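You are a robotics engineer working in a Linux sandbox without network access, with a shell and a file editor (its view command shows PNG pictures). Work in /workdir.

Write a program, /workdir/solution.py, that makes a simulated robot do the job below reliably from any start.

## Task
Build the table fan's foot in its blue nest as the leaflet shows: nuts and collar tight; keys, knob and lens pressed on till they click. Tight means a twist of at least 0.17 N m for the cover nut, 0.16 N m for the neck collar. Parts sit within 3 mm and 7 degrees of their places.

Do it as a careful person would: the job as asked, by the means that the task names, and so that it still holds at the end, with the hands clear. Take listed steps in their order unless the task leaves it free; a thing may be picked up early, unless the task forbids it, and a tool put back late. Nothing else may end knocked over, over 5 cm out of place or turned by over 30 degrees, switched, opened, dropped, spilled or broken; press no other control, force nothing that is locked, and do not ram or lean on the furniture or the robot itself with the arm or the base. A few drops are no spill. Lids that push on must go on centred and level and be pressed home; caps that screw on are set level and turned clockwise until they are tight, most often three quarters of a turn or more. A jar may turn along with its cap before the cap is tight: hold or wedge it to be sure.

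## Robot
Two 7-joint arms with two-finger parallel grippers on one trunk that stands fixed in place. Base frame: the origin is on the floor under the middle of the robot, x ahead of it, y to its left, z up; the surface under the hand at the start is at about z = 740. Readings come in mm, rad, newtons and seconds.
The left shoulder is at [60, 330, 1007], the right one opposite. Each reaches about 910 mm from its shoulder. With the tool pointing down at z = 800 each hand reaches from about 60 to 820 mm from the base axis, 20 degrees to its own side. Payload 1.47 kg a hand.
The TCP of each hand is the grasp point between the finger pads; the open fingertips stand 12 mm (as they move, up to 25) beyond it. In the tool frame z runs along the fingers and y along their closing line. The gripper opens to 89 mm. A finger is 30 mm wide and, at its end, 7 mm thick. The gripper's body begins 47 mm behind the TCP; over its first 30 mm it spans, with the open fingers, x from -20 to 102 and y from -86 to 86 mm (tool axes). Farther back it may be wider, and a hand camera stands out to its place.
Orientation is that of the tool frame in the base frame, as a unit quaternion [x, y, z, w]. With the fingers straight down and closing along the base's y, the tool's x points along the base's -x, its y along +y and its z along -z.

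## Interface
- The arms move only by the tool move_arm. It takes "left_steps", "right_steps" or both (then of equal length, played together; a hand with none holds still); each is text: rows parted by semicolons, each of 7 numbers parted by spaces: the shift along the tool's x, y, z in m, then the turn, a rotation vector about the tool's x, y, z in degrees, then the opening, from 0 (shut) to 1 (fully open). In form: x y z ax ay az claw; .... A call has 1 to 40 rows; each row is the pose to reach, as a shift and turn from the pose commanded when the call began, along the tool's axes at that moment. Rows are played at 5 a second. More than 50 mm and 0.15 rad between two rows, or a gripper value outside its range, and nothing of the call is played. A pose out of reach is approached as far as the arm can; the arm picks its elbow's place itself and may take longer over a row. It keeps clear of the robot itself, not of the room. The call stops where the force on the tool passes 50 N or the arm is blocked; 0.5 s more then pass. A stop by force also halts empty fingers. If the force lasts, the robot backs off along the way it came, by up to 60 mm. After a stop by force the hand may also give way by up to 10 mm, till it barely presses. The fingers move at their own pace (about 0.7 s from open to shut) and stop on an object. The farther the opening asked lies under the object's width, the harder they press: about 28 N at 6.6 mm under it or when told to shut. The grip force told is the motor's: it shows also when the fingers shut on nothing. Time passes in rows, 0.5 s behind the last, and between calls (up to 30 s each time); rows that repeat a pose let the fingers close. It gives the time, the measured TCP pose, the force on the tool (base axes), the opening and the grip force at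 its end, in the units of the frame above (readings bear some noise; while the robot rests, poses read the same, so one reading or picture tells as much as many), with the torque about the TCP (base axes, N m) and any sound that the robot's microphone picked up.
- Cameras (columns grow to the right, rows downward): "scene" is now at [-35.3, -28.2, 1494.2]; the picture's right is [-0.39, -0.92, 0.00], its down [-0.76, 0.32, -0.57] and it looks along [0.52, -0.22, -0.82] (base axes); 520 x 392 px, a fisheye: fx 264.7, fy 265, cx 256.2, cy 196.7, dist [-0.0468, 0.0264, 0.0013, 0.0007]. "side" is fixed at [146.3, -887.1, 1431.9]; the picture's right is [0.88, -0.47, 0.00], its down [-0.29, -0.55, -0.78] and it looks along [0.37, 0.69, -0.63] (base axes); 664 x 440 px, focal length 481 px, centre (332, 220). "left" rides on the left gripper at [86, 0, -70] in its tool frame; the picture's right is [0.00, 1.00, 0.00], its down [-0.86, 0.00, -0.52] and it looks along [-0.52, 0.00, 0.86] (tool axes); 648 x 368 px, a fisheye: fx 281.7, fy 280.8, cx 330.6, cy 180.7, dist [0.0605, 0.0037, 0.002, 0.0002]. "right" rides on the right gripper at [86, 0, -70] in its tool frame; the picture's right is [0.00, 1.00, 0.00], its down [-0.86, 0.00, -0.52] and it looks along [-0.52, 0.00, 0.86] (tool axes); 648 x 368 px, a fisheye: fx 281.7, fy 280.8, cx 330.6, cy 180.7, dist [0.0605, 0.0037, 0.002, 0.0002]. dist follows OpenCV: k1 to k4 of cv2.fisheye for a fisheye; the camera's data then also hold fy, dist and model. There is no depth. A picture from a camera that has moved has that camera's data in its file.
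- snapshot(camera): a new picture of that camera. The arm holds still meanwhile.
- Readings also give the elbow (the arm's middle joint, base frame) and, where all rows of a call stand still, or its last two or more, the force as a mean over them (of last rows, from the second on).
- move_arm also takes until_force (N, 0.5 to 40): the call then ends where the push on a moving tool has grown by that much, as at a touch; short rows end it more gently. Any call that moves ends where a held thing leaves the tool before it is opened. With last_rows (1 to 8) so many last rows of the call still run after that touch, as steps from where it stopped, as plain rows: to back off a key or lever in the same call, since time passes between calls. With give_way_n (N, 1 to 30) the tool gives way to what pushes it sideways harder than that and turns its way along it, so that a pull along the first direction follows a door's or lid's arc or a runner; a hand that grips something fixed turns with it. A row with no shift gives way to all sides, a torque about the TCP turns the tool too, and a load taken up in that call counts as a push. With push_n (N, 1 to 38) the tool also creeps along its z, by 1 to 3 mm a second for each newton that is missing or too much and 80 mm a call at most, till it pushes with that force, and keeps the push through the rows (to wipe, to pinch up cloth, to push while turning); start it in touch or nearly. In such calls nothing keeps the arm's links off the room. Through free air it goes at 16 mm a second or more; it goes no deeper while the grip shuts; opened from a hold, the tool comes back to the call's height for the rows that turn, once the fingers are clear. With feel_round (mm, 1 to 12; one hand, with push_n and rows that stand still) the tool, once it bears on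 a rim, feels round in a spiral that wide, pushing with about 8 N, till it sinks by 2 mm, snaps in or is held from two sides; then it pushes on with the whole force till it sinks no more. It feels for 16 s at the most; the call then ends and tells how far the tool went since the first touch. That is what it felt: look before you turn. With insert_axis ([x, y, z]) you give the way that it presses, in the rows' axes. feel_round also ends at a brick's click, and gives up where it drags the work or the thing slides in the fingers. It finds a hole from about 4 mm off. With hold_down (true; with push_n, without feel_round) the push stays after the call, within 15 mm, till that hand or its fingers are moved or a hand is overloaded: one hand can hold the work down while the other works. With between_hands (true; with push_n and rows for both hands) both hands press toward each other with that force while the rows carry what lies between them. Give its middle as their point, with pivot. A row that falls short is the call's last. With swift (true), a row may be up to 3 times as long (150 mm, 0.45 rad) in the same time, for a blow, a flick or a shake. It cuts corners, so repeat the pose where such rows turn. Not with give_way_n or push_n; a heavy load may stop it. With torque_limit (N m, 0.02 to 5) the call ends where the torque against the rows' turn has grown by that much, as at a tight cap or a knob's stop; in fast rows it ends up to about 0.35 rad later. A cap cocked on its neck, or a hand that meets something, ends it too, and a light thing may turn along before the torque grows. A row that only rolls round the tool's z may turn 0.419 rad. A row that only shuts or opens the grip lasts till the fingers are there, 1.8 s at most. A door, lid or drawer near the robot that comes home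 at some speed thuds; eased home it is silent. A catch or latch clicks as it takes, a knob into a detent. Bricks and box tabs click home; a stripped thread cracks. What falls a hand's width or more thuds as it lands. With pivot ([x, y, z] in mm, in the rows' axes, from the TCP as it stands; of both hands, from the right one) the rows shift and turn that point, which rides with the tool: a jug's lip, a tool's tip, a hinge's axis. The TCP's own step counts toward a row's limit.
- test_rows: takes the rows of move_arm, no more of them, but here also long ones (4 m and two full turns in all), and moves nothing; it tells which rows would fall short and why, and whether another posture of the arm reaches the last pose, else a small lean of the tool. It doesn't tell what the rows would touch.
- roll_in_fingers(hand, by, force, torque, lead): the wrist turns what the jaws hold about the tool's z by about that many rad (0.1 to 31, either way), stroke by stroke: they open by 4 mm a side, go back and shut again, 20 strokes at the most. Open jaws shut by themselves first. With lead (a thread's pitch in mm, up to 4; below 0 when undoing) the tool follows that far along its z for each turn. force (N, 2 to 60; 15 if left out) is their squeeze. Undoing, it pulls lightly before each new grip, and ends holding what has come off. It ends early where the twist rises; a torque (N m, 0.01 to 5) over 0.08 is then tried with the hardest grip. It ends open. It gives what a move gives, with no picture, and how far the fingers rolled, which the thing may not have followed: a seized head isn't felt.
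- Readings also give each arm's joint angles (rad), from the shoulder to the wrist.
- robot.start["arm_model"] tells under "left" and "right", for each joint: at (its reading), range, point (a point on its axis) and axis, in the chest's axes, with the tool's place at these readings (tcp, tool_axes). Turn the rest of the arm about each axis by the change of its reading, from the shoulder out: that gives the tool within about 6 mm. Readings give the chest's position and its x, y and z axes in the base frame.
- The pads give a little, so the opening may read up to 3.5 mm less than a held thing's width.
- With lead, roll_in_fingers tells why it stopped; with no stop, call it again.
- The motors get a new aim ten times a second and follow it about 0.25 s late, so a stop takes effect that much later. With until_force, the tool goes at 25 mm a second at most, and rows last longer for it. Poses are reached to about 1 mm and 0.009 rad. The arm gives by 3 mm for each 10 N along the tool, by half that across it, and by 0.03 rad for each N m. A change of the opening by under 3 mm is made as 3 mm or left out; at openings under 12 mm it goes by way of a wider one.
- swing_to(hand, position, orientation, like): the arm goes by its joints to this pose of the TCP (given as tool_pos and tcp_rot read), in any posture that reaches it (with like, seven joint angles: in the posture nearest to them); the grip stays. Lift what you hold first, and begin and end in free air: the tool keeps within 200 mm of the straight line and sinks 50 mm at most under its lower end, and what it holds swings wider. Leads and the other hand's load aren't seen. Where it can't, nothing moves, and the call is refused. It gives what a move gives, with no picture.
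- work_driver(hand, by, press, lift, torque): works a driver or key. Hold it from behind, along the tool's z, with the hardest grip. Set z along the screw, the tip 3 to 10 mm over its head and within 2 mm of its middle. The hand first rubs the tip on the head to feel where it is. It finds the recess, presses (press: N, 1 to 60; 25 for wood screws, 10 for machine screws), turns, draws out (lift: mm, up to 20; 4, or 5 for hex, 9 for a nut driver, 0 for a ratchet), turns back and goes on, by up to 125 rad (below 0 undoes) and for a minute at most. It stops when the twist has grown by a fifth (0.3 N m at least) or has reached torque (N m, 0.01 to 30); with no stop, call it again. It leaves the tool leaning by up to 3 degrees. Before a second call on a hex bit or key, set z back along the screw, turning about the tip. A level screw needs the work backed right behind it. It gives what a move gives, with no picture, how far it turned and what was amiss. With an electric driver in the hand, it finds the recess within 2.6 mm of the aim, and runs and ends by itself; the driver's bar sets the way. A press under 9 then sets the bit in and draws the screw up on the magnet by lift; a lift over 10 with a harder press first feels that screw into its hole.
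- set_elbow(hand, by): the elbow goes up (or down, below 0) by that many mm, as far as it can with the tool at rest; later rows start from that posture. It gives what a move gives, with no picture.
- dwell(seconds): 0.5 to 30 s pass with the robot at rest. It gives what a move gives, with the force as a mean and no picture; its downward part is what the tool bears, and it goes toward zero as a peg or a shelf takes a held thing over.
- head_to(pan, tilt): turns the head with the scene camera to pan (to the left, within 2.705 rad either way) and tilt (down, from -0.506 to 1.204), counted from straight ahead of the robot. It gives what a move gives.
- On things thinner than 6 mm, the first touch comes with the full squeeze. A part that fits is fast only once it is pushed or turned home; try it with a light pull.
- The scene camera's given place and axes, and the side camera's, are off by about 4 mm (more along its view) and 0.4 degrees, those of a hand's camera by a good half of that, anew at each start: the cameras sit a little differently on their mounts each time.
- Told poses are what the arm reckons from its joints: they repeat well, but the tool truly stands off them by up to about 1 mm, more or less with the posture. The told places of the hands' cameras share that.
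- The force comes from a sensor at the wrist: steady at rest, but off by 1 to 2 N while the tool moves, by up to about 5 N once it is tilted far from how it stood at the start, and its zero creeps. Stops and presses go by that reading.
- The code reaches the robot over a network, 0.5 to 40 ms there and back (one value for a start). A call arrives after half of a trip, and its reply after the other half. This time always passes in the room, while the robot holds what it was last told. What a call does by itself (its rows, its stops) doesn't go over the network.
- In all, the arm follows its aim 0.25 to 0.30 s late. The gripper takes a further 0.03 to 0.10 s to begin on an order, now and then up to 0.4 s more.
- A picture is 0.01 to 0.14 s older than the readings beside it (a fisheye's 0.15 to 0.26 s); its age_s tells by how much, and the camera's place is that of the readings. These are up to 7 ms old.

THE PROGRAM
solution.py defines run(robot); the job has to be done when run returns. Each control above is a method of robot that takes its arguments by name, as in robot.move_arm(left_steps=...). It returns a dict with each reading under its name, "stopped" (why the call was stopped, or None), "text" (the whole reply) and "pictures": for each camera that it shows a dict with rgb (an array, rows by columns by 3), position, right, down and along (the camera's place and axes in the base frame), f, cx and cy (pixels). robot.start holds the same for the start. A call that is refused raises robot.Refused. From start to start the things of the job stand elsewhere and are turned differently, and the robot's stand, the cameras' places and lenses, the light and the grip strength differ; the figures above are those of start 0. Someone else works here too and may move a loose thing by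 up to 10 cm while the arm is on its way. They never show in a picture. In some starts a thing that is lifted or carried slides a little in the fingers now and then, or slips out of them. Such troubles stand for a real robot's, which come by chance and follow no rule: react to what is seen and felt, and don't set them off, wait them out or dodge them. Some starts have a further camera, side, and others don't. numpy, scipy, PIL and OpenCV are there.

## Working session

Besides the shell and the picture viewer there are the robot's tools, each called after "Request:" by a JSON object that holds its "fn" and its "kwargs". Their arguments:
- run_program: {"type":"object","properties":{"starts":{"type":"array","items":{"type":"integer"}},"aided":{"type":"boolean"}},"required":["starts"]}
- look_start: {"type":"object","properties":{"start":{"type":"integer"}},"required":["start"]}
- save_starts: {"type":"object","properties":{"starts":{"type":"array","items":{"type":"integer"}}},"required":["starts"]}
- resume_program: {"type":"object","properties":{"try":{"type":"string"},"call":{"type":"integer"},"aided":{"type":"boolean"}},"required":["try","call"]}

Start 0 reads:
time_s: 0.0
left_tool_pos: [454.4, 90.1, 1032.9]
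left_tcp_rot: [-0.001, 1.0, -0.001, 0.0]
left_contact_force: [0.0, 0.0, 0.0]
left_torque: [0.0, 0.0, 0.0]
left_grip_width: 88.8
left_finger_force: 0.0
left_joint angles: [0.501, -0.059, 0.044, 1.918, 0.003, 1.281, -2.595]
left_elbow: [90.1, 310.9, 1302.9]
right_tool_pos: [380.5, -264.2, 1094.5]
right_tcp_rot: [0.001, 1.0, 0.0, 0.001]
right_contact_force: [0.0, 0.0, 0.0]
right_torque: [0.0, 0.0, 0.0]
right_grip_width: 88.8
right_finger_force: 0.0
right_joint angles: [1.295, -0.764, -0.7, 2.119, -0.464, 1.648, -2.429]
right_elbow: [44.8, -506.0, 1246.1]
chest position: [0.1, -0.0, 1007.2]
chest axes: [[1.0, -0.0002, 0.0], [0.0002, 1.0, 0.0], [0.0, 0.0, 1.0]]
head pan, tilt: [-0.4, 0.967]
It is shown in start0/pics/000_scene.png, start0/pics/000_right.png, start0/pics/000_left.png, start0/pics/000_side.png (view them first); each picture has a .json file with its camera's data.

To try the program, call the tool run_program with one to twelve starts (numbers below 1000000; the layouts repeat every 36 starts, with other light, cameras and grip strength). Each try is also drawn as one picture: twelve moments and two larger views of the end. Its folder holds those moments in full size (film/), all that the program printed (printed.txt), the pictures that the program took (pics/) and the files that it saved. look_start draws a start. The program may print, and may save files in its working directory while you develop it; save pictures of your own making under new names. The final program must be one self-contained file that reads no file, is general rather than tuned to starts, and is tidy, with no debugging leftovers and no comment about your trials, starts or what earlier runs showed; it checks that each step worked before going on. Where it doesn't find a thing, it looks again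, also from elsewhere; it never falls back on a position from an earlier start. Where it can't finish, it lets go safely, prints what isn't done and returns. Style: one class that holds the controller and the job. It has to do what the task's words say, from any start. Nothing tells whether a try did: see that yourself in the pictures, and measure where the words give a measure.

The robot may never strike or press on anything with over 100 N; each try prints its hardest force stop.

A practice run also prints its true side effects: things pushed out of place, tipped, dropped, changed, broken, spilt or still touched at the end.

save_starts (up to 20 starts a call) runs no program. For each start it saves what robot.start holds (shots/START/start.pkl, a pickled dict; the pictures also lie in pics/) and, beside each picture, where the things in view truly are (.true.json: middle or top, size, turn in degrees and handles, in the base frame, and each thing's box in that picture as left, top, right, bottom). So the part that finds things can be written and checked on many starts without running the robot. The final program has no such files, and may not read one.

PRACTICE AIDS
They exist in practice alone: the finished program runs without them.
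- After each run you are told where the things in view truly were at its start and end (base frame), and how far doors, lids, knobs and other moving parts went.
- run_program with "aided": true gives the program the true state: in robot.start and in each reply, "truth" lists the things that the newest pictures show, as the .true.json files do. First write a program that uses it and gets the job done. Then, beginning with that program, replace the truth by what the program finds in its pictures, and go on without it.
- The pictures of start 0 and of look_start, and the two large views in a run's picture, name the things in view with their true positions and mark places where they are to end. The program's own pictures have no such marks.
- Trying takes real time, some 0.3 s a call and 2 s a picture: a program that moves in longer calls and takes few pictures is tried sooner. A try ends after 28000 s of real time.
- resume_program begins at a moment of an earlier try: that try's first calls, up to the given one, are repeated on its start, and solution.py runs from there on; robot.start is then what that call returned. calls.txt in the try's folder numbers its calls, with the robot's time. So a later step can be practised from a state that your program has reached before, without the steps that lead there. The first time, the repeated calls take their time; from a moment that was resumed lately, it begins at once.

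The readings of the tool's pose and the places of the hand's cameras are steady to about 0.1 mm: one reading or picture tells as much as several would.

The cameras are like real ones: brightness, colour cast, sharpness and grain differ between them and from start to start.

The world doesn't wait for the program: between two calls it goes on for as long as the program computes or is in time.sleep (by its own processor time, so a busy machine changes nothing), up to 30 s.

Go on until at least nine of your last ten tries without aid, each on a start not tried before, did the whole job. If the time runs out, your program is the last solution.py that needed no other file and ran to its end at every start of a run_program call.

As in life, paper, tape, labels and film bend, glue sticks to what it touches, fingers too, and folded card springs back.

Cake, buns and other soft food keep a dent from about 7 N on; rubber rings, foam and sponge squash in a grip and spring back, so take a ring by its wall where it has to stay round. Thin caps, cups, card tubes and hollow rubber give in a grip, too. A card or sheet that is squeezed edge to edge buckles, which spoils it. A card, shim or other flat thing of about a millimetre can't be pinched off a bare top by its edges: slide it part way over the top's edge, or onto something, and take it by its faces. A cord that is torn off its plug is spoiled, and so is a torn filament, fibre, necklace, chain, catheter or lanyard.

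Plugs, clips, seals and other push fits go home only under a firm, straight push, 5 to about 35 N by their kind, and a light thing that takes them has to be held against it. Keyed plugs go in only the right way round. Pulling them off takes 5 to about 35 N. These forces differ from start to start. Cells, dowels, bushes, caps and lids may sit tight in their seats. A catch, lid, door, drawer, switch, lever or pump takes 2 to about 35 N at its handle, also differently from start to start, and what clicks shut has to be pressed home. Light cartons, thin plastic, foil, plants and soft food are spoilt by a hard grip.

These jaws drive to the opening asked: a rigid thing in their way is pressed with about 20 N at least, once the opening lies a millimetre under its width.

```bash
cd /workdir; ls -laR . | head -50; cat start0/pics/*.json; nproc; python3 -c "import cv2, scipy, numpy; print(cv2.__version__, scipy.__version__, numpy.__version__)"
```

```text
.:
total 16
drwxr-xr-x  4 agent agent 4096 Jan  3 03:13 .
drwxr-xr-x 22 root  root  4096 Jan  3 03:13 ..
drwxr-xr-x  2 agent agent 4096 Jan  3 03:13 pics
drwxr-xr-x  3 agent agent 4096 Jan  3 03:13 start0

./pics:
total 8
drwxr-xr-x 2 agent agent 4096 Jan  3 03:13 .
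drwxr-xr-x 4 agent agent 4096 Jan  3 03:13 ..

./start0:
total 12
drwxr-xr-x 3 agent agent 4096 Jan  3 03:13 .
drwxr-xr-x 4 agent agent 4096 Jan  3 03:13 ..
drwxr-xr-x 2 agent agent 4096 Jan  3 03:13 pics

./start0/pics:
total 1428
drwxr-xr-x 2 agent agent   4096 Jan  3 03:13 .
drwxr-xr-x 3 agent agent   4096 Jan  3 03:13 ..
-rw-r--r-- 1 agent agent    268 Jan  1  1970 000_left.json
-rw-r--r-- 1 agent agent 341821 Jan  1  1970 000_left.png
-rw-r--r-- 1 agent agent    267 Jan  1  1970 000_right.json
-rw-r--r-- 1 agent agent 389616 Jan  1  1970 000_right.png
-rw-r--r-- 1 agent agent    273 Jan  1  1970 000_scene.json
-rw-r--r-- 1 agent agent 285147 Jan  1  1970 000_scene.png
-rw-r--r-- 1 agent agent    197 Jan  1  1970 000_side.json
-rw-r--r-- 1 agent agent 412881 Jan  1  1970 000_side.png
{"position": [368.6, 89.5, 1103.6], "right": [-0.0028, 1.0, -0.0025], "down": [0.8555, 0.0037, 0.5177], "along": [0.5177, -0.0007, -0.8555], "f": 281.7, "cx": 330.6, "cy": 180.7, "fy": 280.8, "dist": [0.0605, 0.0037, 0.002, 0.0002], "model": "fisheye", "age_s": 0.167}{"position": [294.2, -263.1, 1164.9], "right": [-0.0008, 1.0, -0.0021], "down": [0.8553, 0.0019, 0.518], "along": [0.518, -0.0014, -0.8553], "f": 281.7, "cx": 330.6, "cy": 180.7, "fy": 280.8, "dist": [0.0605, 0.0037, 0.002, 0.0002], "model": "fisheye", "age_s": 0.19}{"position": [-35.3, -28.2, 1494.2], "right": [-0.3892, -0.9211, 0.0], "down": [-0.7579, 0.3202, -0.5684], "along": [0.5235, -0.2212, -0.8228], "f": 264.7, "cx": 256.2, "cy": 196.7, "fy": 265.0, "dist": [-0.0468, 0.0264, 0.0013, 0.0007], "model": "fisheye", "age_s": 0.192}{"position": [146.3, -887.1, 1431.9], "right": [0.8828, -0.4698, 0.0], "down": [-0.2939, -0.5523, -0.7801], "along": [0.3665, 0.6887, -0.6256], "f": 481.3, "cx": 332.0, "cy": 220.0, "age_s": 0.041}2
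4.12.0 1.16.1 2.3.5
```

View /workdir/start0/pics/000_scene.png

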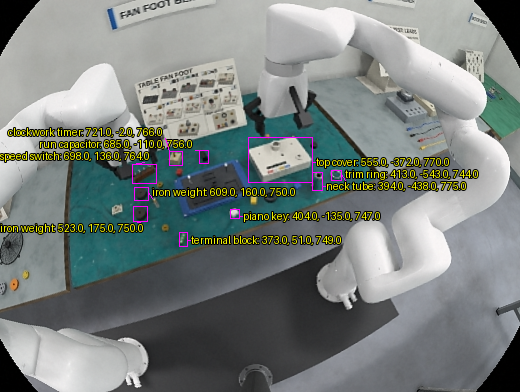

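View /workdir/start0/pics/000_right.png

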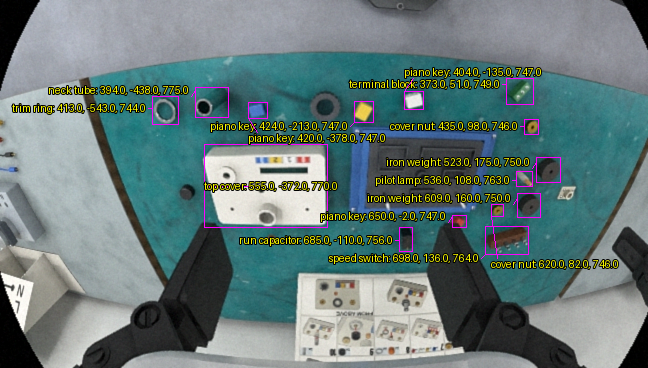

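View /workdir/start0/pics/000_left.png

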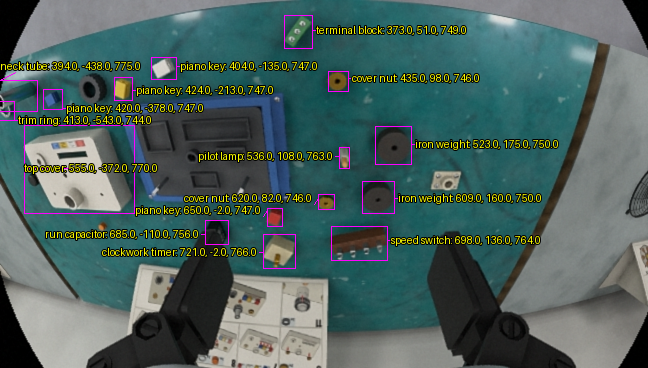

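View /workdir/start0/pics/000_side.png

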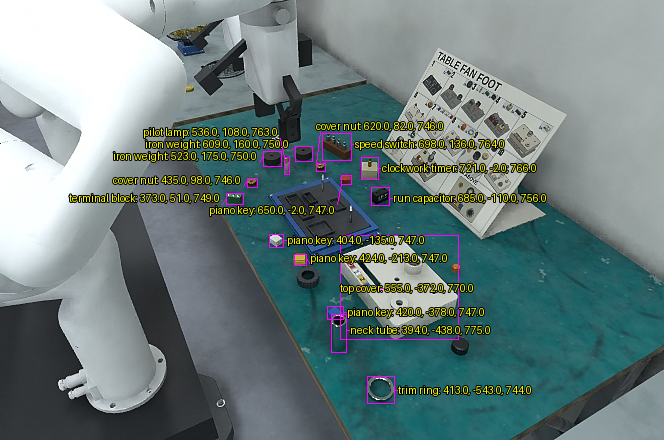

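Request:
{"fn": "save_starts", "kwargs": {"starts": [0,1,2,3,4,5,6,7,8,9,10,11,12,13,14,15,16,17,18,19]}}

```text
shots/0: start.pkl, pics/000_scene.true.json, pics/000_right.true.json, pics/000_left.true.json, pics/000_side.true.json
shots/1: start.pkl, pics/000_scene.true.json, pics/000_right.true.json, pics/000_left.true.json, pics/000_side.true.json
shots/2: start.pkl, pics/000_scene.true.json, pics/000_right.true.json, pics/000_left.true.json, pics/000_side.true.json
shots/3: start.pkl, pics/000_scene.true.json, pics/000_right.true.json, pics/000_left.true.json, pics/000_side.true.json
shots/4: start.pkl, pics/000_scene.true.json, pics/000_right.true.json, pics/000_left.true.json, pics/000_side.true.json
shots/5: start.pkl, pics/000_scene.true.json, pics/000_right.true.json, pics/000_left.true.json, pics/000_side.true.json
shots/6: start.pkl, pics/000_scene.true.json, pics/000_right.true.json, pics/000_left.true.json, pics/000_side.true.json
shots/7: start.pkl, pics/000_scene.true.json, pics/000_right.true.json, pics/000_left.true.json, pics/000_side.true.json
shots/8: start.pkl, pics/000_scene.true.json, pics/000_right.true.json, pics/000_left.true.json, pics/000_side.true.json
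shots/9: start.pkl, pics/000_scene.true.json, pics/000_right.true.json, pics/000_left.true.json, pics/000_side.true.json
shots/10: start.pkl, pics/000_scene.true.json, pics/000_right.true.json, pics/000_left.true.json, pics/000_side.true.json
shots/11: start.pkl, pics/000_scene.true.json, pics/000_right.true.json, pics/000_left.true.json, pics/000_side.true.json
shots/12: start.pkl, pics/000_scene.true.json, pics/000_right.true.json, pics/000_left.true.json, pics/000_side.true.json
shots/13: start.pkl, pics/000_scene.true.json, pics/000_right.true.json, pics/000_left.true.json, pics/000_side.true.json
shots/14: start.pkl, pics/000_scene.true.json, pics/000_right.true.json, pics/000_left.true.json, pics/000_side.true.json
shots/15: start.pkl, pics/000_scene.true.json, pics/000_right.true.json, pics/000_left.true.json, pics/000_side.true.json
shots/16: start.pkl, pics/000_scene.true.json, pics/000_right.true.json, pics/000_left.true.json, pics/000_side.true.json
shots/17: start.pkl, pics/000_scene.true.json, pics/000_right.true.json, pics/000_left.true.json, pics/000_side.true.json
shots/18: start.pkl, pics/000_scene.true.json, pics/000_right.true.json, pics/000_left.true.json, pics/000_side.true.json
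shots/19: start.pkl, pics/000_scene.true.json, pics/000_right.true.json, pics/000_left.true.json, pics/000_side.true.json
```

```bash
cd /workdir; ls shots/0 shots/0/pics; cat shots/0/pics/000_right.true.json; echo; python3 -c "
import pickle
d=pickle.load(open('shots/0/start.pkl','rb'))
for k,v in d.items():
    if k=='pictures':
        for c,p in v.items(): print(c,{a:(b.shape if hasattr(b,'shape') and len(b.shape)==3 else b) for a,b in p.items()})
    else: print(k,repr(v))
"
```

```text
shots/0:
pics
start.pkl

shots/0/pics:
000_left.json
000_left.png
000_left.true.json
000_right.json
000_right.png
000_right.true.json
000_scene.json
000_scene.png
000_scene.true.json
000_side.json
000_side.png
000_side.true.json
{"time_s": 0.0, "things": [{"name": "iron weight", "centre": [523.0, 175.0, 750.0], "size": [46.0, 46.0, 20.0], "yaw": -124.0, "tilt": 0, "foot_top_z": [740.0, 760.0], "box": [536, 157, 560, 182]}, {"name": "iron weight", "centre": [609.0, 160.0, 750.0], "size": [46.0, 46.0, 20.0], "yaw": -4.0, "tilt": 0, "foot_top_z": [740.0, 760.0], "box": [517, 193, 540, 217]}, {"name": "run capacitor", "centre": [685.0, -110.0, 756.0], "size": [38.0, 20.0, 32.0], "yaw": 7.0, "tilt": 0, "foot_top_z": [740.0, 772.0], "box": [399, 227, 412, 251]}, {"name": "terminal block", "centre": [373.0, 51.0, 749.0], "size": [36.0, 14.0, 18.0], "yaw": 143.0, "tilt": 0, "foot_top_z": [740.0, 758.0], "box": [506, 78, 533, 104]}, {"name": "speed switch", "centre": [698.0, 136.0, 764.0], "size": [92.0, 24.0, 48.0], "yaw": -76.0, "tilt": 0, "foot_top_z": [740.0, 787.0], "box": [485, 226, 528, 254]}, {"name": "clockwork timer", "centre": [721.0, -2.0, 766.0], "size": [40.0, 40.0, 52.0], "yaw": 58.0, "tilt": 0, "foot_top_z": [740.0, 792.0]}, {"name": "pilot lamp", "centre": [536.0, 108.0, 763.0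], "size": [12.0, 12.0, 46.0], "yaw": -107.0, "tilt": 0, "foot_top_z": [740.0, 786.0], "box": [516, 171, 532, 186]}, {"name": "top cover", "centre": [555.0, -372.0, 770.0], "size": [200.0, 140.0, 60.0], "yaw": -90.0, "tilt": 0, "foot_top_z": [740.0, 800.0], "box": [204, 144, 327, 227]}, {"name": "trim ring", "centre": [413.0, -543.0, 744.0], "size": [43.0, 43.0, 8.0], "yaw": 177.0, "tilt": 0, "foot_top_z": [740.0, 748.0], "box": [152, 96, 178, 124]}, {"name": "neck tube", "centre": [394.0, -438.0, 775.0], "size": [25.0, 25.0, 70.0], "yaw": 173.0, "tilt": 0, "foot_top_z": [740.0, 810.0], "box": [195, 87, 228, 117]}, {"name": "cover nut", "centre": [620.0, 82.0, 746.0], "size": [23.0, 23.0, 12.0], "yaw": -110.0, "tilt": 0, "foot_top_z": [740.0, 752.0], "box": [491, 204, 503, 216]}, {"name": "cover nut", "centre": [435.0, 98.0, 746.0], "size": [23.0, 23.0, 12.0], "yaw": 125.0, "tilt": 0, "foot_top_z": [740.0, 752.0], "box": [524, 119, 538, 134]}, {"name": "piano key", "centre": [650.0, -2.0, 747.0], "size": [19.0, 24.0, 14.0], "yaw": -113.0, "tilt": 0, "foot_top_z": [740.0, 754.0], "box": [452, 215, 466, 227]}, {"name": "piano key", "centre": [404.0, -135.0, 747.0], "size": [19.0, 24.0, 14.0], "yaw": -162.0, "tilt": 0, "foot_top_z": [740.0, 754.0], "box": [404, 91, 423, 109]}, {"name": "piano key", "centre": [424.0, -213.0, 747.0], "size": [19.0, 24.0, 14.0], "yaw": -116.0, "tilt": 0, "foot_top_z": [740.0, 754.0], "box": [354, 101, 373, 122]}, {"name": "piano key", "centre": [420.0, -378.0, 747.0], "size": [19.0, 24.0, 14.0], "yaw": -168.0, "tilt": 0, "foot_top_z": [740.0, 754.0], "box": [248, 102, 267, 118]}]}
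stopped None
text 'time_s: 0.0\nleft_tool_pos: [454.4, 90.1, 1032.9]\nleft_tcp_rot: [-0.001, 1.0, -0.001, 0.0]\nleft_contact_force: [0.0, 0.0, 0.0]\nleft_torque: [0.0, 0.0, 0.0]\nleft_grip_width: 88.8\nleft_finger_force: 0.0\nleft_joint angles: [0.501, -0.059, 0.044, 1.918, 0.003, 1.281, -2.595]\nleft_elbow: [90.1, 310.9, 1302.9]\nright_tool_pos: [380.5, -264.2, 1094.5]\nright_tcp_rot: [0.001, 1.0, 0.0, 0.001]\nright_contact_force: [0.0, 0.0, 0.0]\nright_torque: [0.0, 0.0, 0.0]\nright_grip_width: 88.8\nright_finger_force: 0.0\nright_joint angles: [1.295, -0.764, -0.7, 2.119, -0.464, 1.648, -2.429]\nright_elbow: [44.8, -506.0, 1246.1]\nchest position: [0.1, -0.0, 1007.2]\nchest axes: [[1.0, -0.0002, 0.0], [0.0002, 1.0, 0.0], [0.0, 0.0, 1.0]]\nhead pan, tilt: [-0.4, 0.967]'
time_s 0.0
left_tool_pos [454.4, 90.1, 1032.9]
left_tcp_rot [-0.001, 1.0, -0.001, 0.0]
left_contact_force [0.0, 0.0, 0.0]
left_torque [0.0, 0.0, 0.0]
left_grip_width 88.8
left_finger_force 0.0
left_joint angles [0.501, -0.059, 0.044, 1.918, 0.003, 1.281, -2.595]
left_elbow [90.1, 310.9, 1302.9]
right_tool_pos [380.5, -264.2, 1094.5]
right_tcp_rot [0.001, 1.0, 0.0, 0.001]
right_contact_force [0.0, 0.0, 0.0]
right_torque [0.0, 0.0, 0.0]
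right_grip_width 88.8
right_finger_force 0.0
right_joint angles [1.295, -0.764, -0.7, 2.119, -0.464, 1.648, -2.429]
right_elbow [44.8, -506.0, 1246.1]
chest position [0.1, -0.0, 1007.2]
chest axes [[1.0, -0.0002, 0.0], [0.0002, 1.0, 0.0], [0.0, 0.0, 1.0]]
head pan, tilt [-0.4, 0.967]
scene {'position': array([ -35.3,  -28.2, 1494.2]), 'right': array([-0.3892, -0.9211,  0.    ]), 'down': array([-0.7579,  0.3202, -0.5684]), 'along': array([ 0.5235, -0.2212, -0.8228]), 'f': 264.7, 'cx': 256.2, 'cy': 196.7, 'fy': 265.0, 'dist': array([-0.0468,  0.0264,  0.0013,  0.0007]), 'model': 'fisheye', 'age_s': 0.192, 'rgb': (392, 520, 3)}
right {'position': array([ 294.2, -263.1, 1164.9]), 'right': array([-8.0e-04,  1.0e+00, -2.1e-03]), 'down': array([0.8553, 0.0019, 0.518 ]), 'along': array([ 0.518 , -0.0014, -0.8553]), 'f': 281.7, 'cx': 330.6, 'cy': 180.7, 'fy': 280.8, 'dist': array([0.0605, 0.0037, 0.002 , 0.0002]), 'model': 'fisheye', 'age_s': 0.19, 'rgb': (368, 648, 3)}
left {'position': array([ 368.6,   89.5, 1103.6]), 'right': array([-0.0028,  1.    , -0.0025]), 'down': array([0.8555, 0.0037, 0.5177]), 'along': array([ 5.177e-01, -7.000e-04, -8.555e-01]), 'f': 281.7, 'cx': 330.6, 'cy': 180.7, 'fy': 280.8, 'dist': array([0.0605, 0.0037, 0.002 , 0.0002]), 'model': 'fisheye', 'age_s': 0.167, 'rgb': (368, 648, 3)}
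side {'position': array([ 146.3, -887.1, 1431.9]), 'right': array([ 0.8828, -0.4698,  0.    ]), 'down': array([-0.2939, -0.5523, -0.7801]), 'along': array([ 0.3665,  0.6887, -0.6256]), 'f': 481.3, 'cx': 332.0, 'cy': 220.0, 'age_s': 0.041, 'rgb': (440, 664, 3)}
arm_model {'left': {'at': [0.50091, -0.05952, 0.04416, 1.91812, 0.00332, 1.2816, -2.596], 'range': [[-3.05433, 3.05433], [-2.02458, 2.05949], [-3.05433, 3.05433], [-0.05236, 3.15905], [-3.05433, 3.05433], [-1.65806, 3.10669], [-3.05433, 3.05433]], 'point': [[60.0, 330.0, 0.0], [60.0, 330.0, 0.0], [44.7, 338.4, 292.5], [89.5, 311.2, 295.6], [389.2, 129.6, 272.7], [389.2, 129.6, 272.7], [454.3, 90.1, 175.8]], 'axis': [[0.0, 0.0, -1.0], [0.4803, 0.8771, 0.0], [0.0522, -0.0286, -0.9982], [0.5184, 0.8551, 0.0026], [-0.8203, 0.4965, 0.2839], [0.5177, 0.8556, -0.0005], [-0.0008, 0.0011, 1.0]], 'slides': [False, False, False, False, False, False, False], 'tcp': [454.4, 90.0, 26.0], 'tool_axes': [[-1.0, -0.0015, -0.0008], [-0.0015, 1.0, -0.0011], [0.0008, -0.0011, -1.0]]}, 'right': {'at': [1.29451, -0.76463, -0.6997, 2.11883, -0.46478, 1.64672, -2.43037], 'range': [[-3.05433, 3.05433], [-2.02458, 2.05949], [-3.05433, 3.05433], [-0.05236, 3.15905], [-3.05433, 3.05433], [-1.65806, 3.10669], [-3.05433, 3.05433]], 'point': [[60.0, -330.0, 0.0], [60.0, -330.0, 0.0], [4.7, -525.1, 211.4], [45.1, -506.5, 239.2], [322.5, -313.4, 334.4], [322.5, -313.4, 334.4], [380.2, -263.9, 237.4]], 'axis': [[0.0, 0.0, 1.0], [-0.9621, 0.2729, 0.0], [-0.1889, -0.666, 0.7216], [-0.6093, 0.6558, 0.4458], [0.7558, 0.6504, 0.0761], [-0.6522, 0.758, -0.0012], [0.001, -0.0007, -1.0]], 'slides': [False, False, False, False, False, False, False], 'tcp': [380.4, -264.0, 87.6], 'tool_axes': [[-1.0, 0.0008, -0.001], [0.0008, 1.0, -0.0007], [0.001, -0.0007, -1.0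]]}}
```

Request:
{"fn": "save_starts", "kwargs": {"starts": [20,21,22,23,24,25,26,27,28,29,30,31,32,33,34,35]}}

```text
shots/20: start.pkl, pics/000_scene.true.json, pics/000_right.true.json, pics/000_left.true.json, pics/000_side.true.json
shots/21: start.pkl, pics/000_scene.true.json, pics/000_right.true.json, pics/000_left.true.json, pics/000_side.true.json
shots/22: start.pkl, pics/000_scene.true.json, pics/000_right.true.json, pics/000_left.true.json, pics/000_side.true.json
shots/23: start.pkl, pics/000_scene.true.json, pics/000_right.true.json, pics/000_left.true.json, pics/000_side.true.json
shots/24: start.pkl, pics/000_scene.true.json, pics/000_right.true.json, pics/000_left.true.json, pics/000_side.true.json
shots/25: start.pkl, pics/000_scene.true.json, pics/000_right.true.json, pics/000_left.true.json, pics/000_side.true.json
shots/26: start.pkl, pics/000_scene.true.json, pics/000_right.true.json, pics/000_left.true.json, pics/000_side.true.json
shots/27: start.pkl, pics/000_scene.true.json, pics/000_right.true.json, pics/000_left.true.json, pics/000_side.true.json
shots/28: start.pkl, pics/000_scene.true.json, pics/000_right.true.json, pics/000_left.true.json, pics/000_side.true.json
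shots/29: start.pkl, pics/000_scene.true.json, pics/000_right.true.json, pics/000_left.true.json, pics/000_side.true.json
shots/30: start.pkl, pics/000_scene.true.json, pics/000_right.true.json, pics/000_left.true.json, pics/000_side.true.json
shots/31: start.pkl, pics/000_scene.true.json, pics/000_right.true.json, pics/000_left.true.json, pics/000_side.true.json
shots/32: start.pkl, pics/000_scene.true.json, pics/000_right.true.json, pics/000_left.true.json, pics/000_side.true.json
shots/33: start.pkl, pics/000_scene.true.json, pics/000_right.true.json, pics/000_left.true.json, pics/000_side.true.json
shots/34: start.pkl, pics/000_scene.true.json, pics/000_right.true.json, pics/000_left.true.json, pics/000_side.true.json
shots/35: start.pkl, pics/000_scene.true.json, pics/000_right.true.json, pics/000_left.true.json, pics/000_side.true.json
```

```bash
cd /workdir; mkdir -p tmp; cat > tools.py <<'E'
import json,glob,pickle,numpy as np,cv2
from PIL import Image
def truth(s):
    out=[]
    for f in glob.glob(f'/workdir/shots/{s}/pics/*.true.json'):
        for t in json.load(open(f))['things']:
            if not any(t['name']==o['name'] and t['centre']==o['centre'] for o in out): out.append(t)
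    return sorted(out,key=lambda t:t['name'])
E
python3 -c "
from tools import *
for s in [0,1,2]:
    print(s)
    for t in truth(s): print('  ',{k:v for k,v in t.items() if k!='box'})
import collections
print(collections.Counter((t['name'],tuple(t['size'])) for s in range(36) for t in truth(s)))
ims=[Image.open(f'shots/{s}/pics/000_side.png') for s in range(4)]
W=Image.new('RGB',(664*2,880))
for i,m in enumerate(ims): W.paste(m,(664*(i%2),440*(i//2)))
W.save('tmp/a.png')
Image.open('shots/0/pics/000_side.png').crop((380,30,590,250)).resize((1260,1320),Image.LANCZOS).save('tmp/b.png')
"
```

```text
0
   {'name': 'clockwork timer', 'centre': [721.0, -2.0, 766.0], 'size': [40.0, 40.0, 52.0], 'yaw': 58.0, 'tilt': 0, 'foot_top_z': [740.0, 792.0]}
   {'name': 'cover nut', 'centre': [620.0, 82.0, 746.0], 'size': [23.0, 23.0, 12.0], 'yaw': -110.0, 'tilt': 0, 'foot_top_z': [740.0, 752.0]}
   {'name': 'cover nut', 'centre': [435.0, 98.0, 746.0], 'size': [23.0, 23.0, 12.0], 'yaw': 125.0, 'tilt': 0, 'foot_top_z': [740.0, 752.0]}
   {'name': 'iron weight', 'centre': [523.0, 175.0, 750.0], 'size': [46.0, 46.0, 20.0], 'yaw': -124.0, 'tilt': 0, 'foot_top_z': [740.0, 760.0]}
   {'name': 'iron weight', 'centre': [609.0, 160.0, 750.0], 'size': [46.0, 46.0, 20.0], 'yaw': -4.0, 'tilt': 0, 'foot_top_z': [740.0, 760.0]}
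   {'name': 'neck tube', 'centre': [394.0, -438.0, 775.0], 'size': [25.0, 25.0, 70.0], 'yaw': 173.0, 'tilt': 0, 'foot_top_z': [740.0, 810.0]}
   {'name': 'piano key', 'centre': [650.0, -2.0, 747.0], 'size': [19.0, 24.0, 14.0], 'yaw': -113.0, 'tilt': 0, 'foot_top_z': [740.0, 754.0]}
   {'name': 'piano key', 'centre': [404.0, -135.0, 747.0], 'size': [19.0, 24.0, 14.0], 'yaw': -162.0, 'tilt': 0, 'foot_top_z': [740.0, 754.0]}
   {'name': 'piano key', 'centre': [424.0, -213.0, 747.0], 'size': [19.0, 24.0, 14.0], 'yaw': -116.0, 'tilt': 0, 'foot_top_z': [740.0, 754.0]}
   {'name': 'piano key', 'centre': [420.0, -378.0, 747.0], 'size': [19.0, 24.0, 14.0], 'yaw': -168.0, 'tilt': 0, 'foot_top_z': [740.0, 754.0]}
   {'name': 'pilot lamp', 'centre': [536.0, 108.0, 763.0], 'size': [12.0, 12.0, 46.0], 'yaw': -107.0, 'tilt': 0, 'foot_top_z': [740.0, 786.0]}
   {'name': 'run capacitor', 'centre': [685.0, -110.0, 756.0], 'size': [38.0, 20.0, 32.0], 'yaw': 7.0, 'tilt': 0, 'foot_top_z': [740.0, 772.0]}
   {'name': 'speed switch', 'centre': [698.0, 136.0, 764.0], 'size': [92.0, 24.0, 48.0], 'yaw': -76.0, 'tilt': 0, 'foot_top_z': [740.0, 787.0]}
   {'name': 'terminal block', 'centre': [373.0, 51.0, 749.0], 'size': [36.0, 14.0, 18.0], 'yaw': 143.0, 'tilt': 0, 'foot_top_z': [740.0, 758.0]}
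   {'name': 'top cover', 'centre': [555.0, -372.0, 770.0], 'size': [200.0, 140.0, 60.0], 'yaw': -90.0, 'tilt': 0, 'foot_top_z': [740.0, 800.0]}
   {'name': 'trim ring', 'centre': [413.0, -543.0, 744.0], 'size': [43.0, 43.0, 8.0], 'yaw': 177.0, 'tilt': 0, 'foot_top_z': [740.0, 748.0]}
1
   {'name': 'clockwork timer', 'centre': [784.0, 99.0, 766.0], 'size': [40.0, 40.0, 52.0], 'yaw': 169.0, 'tilt': 0, 'foot_top_z': [740.0, 792.0]}
   {'name': 'cover nut', 'centre': [810.0, 394.0, 746.0], 'size': [23.0, 23.0, 12.0], 'yaw': 57.0, 'tilt': 0, 'foot_top_z': [740.0, 752.0]}
   {'name': 'cover nut', 'centre': [731.0, 30.0, 746.0], 'size': [23.0, 23.0, 12.0], 'yaw': -46.0, 'tilt': 0, 'foot_top_z': [740.0, 752.0]}
   {'name': 'iron weight', 'centre': [442.0, 119.0, 750.0], 'size': [46.0, 46.0, 20.0], 'yaw': 48.0, 'tilt': 0, 'foot_top_z': [740.0, 760.0]}
   {'name': 'iron weight', 'centre': [797.0, 294.0, 750.0], 'size': [46.0, 46.0, 20.0], 'yaw': -178.0, 'tilt': 0, 'foot_top_z': [740.0, 760.0]}
   {'name': 'neck tube', 'centre': [515.0, -438.0, 775.0], 'size': [25.0, 25.0, 70.0], 'yaw': 85.0, 'tilt': 0, 'foot_top_z': [740.0, 810.0]}
   {'name': 'piano key', 'centre': [570.0, 272.0, 747.0], 'size': [19.0, 24.0, 14.0], 'yaw': 167.0, 'tilt': 0, 'foot_top_z': [740.0, 754.0]}
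   {'name': 'piano key', 'centre': [532.0, 336.0, 747.0], 'size': [19.0, 24.0, 14.0], 'yaw': -26.0, 'tilt': 0, 'foot_top_z': [740.0, 754.0]}
   {'name': 'piano key', 'centre': [475.0, 22.0, 747.0], 'size': [19.0, 24.0, 14.0], 'yaw': 6.0, 'tilt': 0, 'foot_top_z': [740.0, 754.0]}
   {'name': 'piano key', 'centre': [444.0, -220.0, 747.0], 'size': [19.0, 24.0, 14.0], 'yaw': 100.0, 'tilt': 0, 'foot_top_z': [740.0, 754.0]}
   {'name': 'pilot lamp', 'centre': [500.0, 225.0, 763.0], 'size': [12.0, 12.0, 46.0], 'yaw': 123.0, 'tilt': 0, 'foot_top_z': [740.0, 786.0]}
   {'name': 'run capacitor', 'centre': [673.0, 160.0, 756.0], 'size': [38.0, 20.0, 32.0], 'yaw': -29.0, 'tilt': 0, 'foot_top_z': [740.0, 772.0]}
   {'name': 'speed switch', 'centre': [550.0, 440.0, 764.0], 'size': [92.0, 24.0, 48.0], 'yaw': -124.0, 'tilt': 0, 'foot_top_z': [740.0, 787.0]}
   {'name': 'terminal block', 'centre': [615.0, 173.0, 749.0], 'size': [36.0, 14.0, 18.0], 'yaw': -54.0, 'tilt': 0, 'foot_top_z': [740.0, 758.0]}
   {'name': 'top cover', 'centre': [741.0, -337.0, 770.0], 'size': [200.0, 140.0, 60.0], 'yaw': 151.0, 'tilt': 0, 'foot_top_z': [740.0, 800.0]}
   {'name': 'trim ring', 'centre': [504.0, -306.0, 744.0], 'size': [43.0, 43.0, 8.0], 'yaw': 109.0, 'tilt': 0, 'foot_top_z': [740.0, 748.0]}
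2
   {'name': 'clockwork timer', 'centre': [687.0, 314.0, 766.0], 'size': [40.0, 40.0, 52.0], 'yaw': 9.0, 'tilt': 0, 'foot_top_z': [740.0, 792.0]}
   {'name': 'cover nut', 'centre': [466.0, 185.0, 746.0], 'size': [23.0, 23.0, 12.0], 'yaw': -22.0, 'tilt': 0, 'foot_top_z': [740.0, 752.0]}
   {'name': 'cover nut', 'centre': [587.0, 496.0, 746.0], 'size': [23.0, 23.0, 12.0], 'yaw': -45.0, 'tilt': 0, 'foot_top_z': [740.0, 752.0]}
   {'name': 'iron weight', 'centre': [390.0, 356.0, 750.0], 'size': [46.0, 46.0, 20.0], 'yaw': 91.0, 'tilt': 0, 'foot_top_z': [740.0, 760.0]}
   {'name': 'iron weight', 'centre': [617.0, 187.0, 750.0], 'size': [46.0, 46.0, 20.0], 'yaw': 177.0, 'tilt': 0, 'foot_top_z': [740.0, 760.0]}
   {'name': 'neck tube', 'centre': [425.0, -259.0, 775.0], 'size': [25.0, 25.0, 70.0], 'yaw': 177.0, 'tilt': 0, 'foot_top_z': [740.0, 810.0]}
   {'name': 'piano key', 'centre': [356.0, -48.0, 747.0], 'size': [19.0, 24.0, 14.0], 'yaw': 35.0, 'tilt': 0, 'foot_top_z': [740.0, 754.0]}
   {'name': 'piano key', 'centre': [559.0, 183.0, 747.0], 'size': [19.0, 24.0, 14.0], 'yaw': -108.0, 'tilt': 0, 'foot_top_z': [740.0, 754.0]}
   {'name': 'piano key', 'centre': [461.0, -304.0, 747.0], 'size': [19.0, 24.0, 14.0], 'yaw': -98.0, 'tilt': 0, 'foot_top_z': [740.0, 754.0]}
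   {'name': 'piano key', 'centre': [489.0, 229.0, 747.0], 'size': [19.0, 24.0, 14.0], 'yaw': -87.0, 'tilt': 0, 'foot_top_z': [740.0, 754.0]}
   {'name': 'pilot lamp', 'centre': [410.0, 197.0, 763.0], 'size': [12.0, 12.0, 46.0], 'yaw': 90.0, 'tilt': 0, 'foot_top_z': [740.0, 786.0]}
   {'name': 'run capacitor', 'centre': [531.0, 427.0, 756.0], 'size': [38.0, 20.0, 32.0], 'yaw': -162.0, 'tilt': 0, 'foot_top_z': [740.0, 772.0]}
   {'name': 'speed switch', 'centre': [440.0, 278.0, 764.0], 'size': [92.0, 24.0, 48.0], 'yaw': -167.0, 'tilt': 0, 'foot_top_z': [740.0, 787.0]}
   {'name': 'terminal block', 'centre': [352.0, -100.0, 749.0], 'size': [36.0, 14.0, 18.0], 'yaw': -36.0, 'tilt': 0, 'foot_top_z': [740.0, 758.0]}
   {'name': 'top cover', 'centre': [587.0, -358.0, 770.0], 'size': [200.0, 140.0, 60.0], 'yaw': 85.0, 'tilt': 0, 'foot_top_z': [740.0, 800.0]}
   {'name': 'trim ring', 'centre': [426.0, -442.0, 744.0], 'size': [43.0, 43.0, 8.0], 'yaw': -62.0, 'tilt': 0, 'foot_top_z': [740.0, 748.0]}
Counter({('piano key', (19.0, 24.0, 14.0)): 144, ('cover nut', (23.0, 23.0, 12.0)): 72, ('iron weight', (46.0, 46.0, 20.0)): 72, ('clockwork timer', (40.0, 40.0, 52.0)): 36, ('neck tube', (25.0, 25.0, 70.0)): 36, ('pilot lamp', (12.0, 12.0, 46.0)): 36, ('run capacitor', (38.0, 20.0, 32.0)): 36, ('speed switch', (92.0, 24.0, 48.0)): 36, ('terminal block', (36.0, 14.0, 18.0)): 36, ('top cover', (200.0, 140.0, 60.0)): 36, ('trim ring', (43.0, 43.0, 8.0)): 36})
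```

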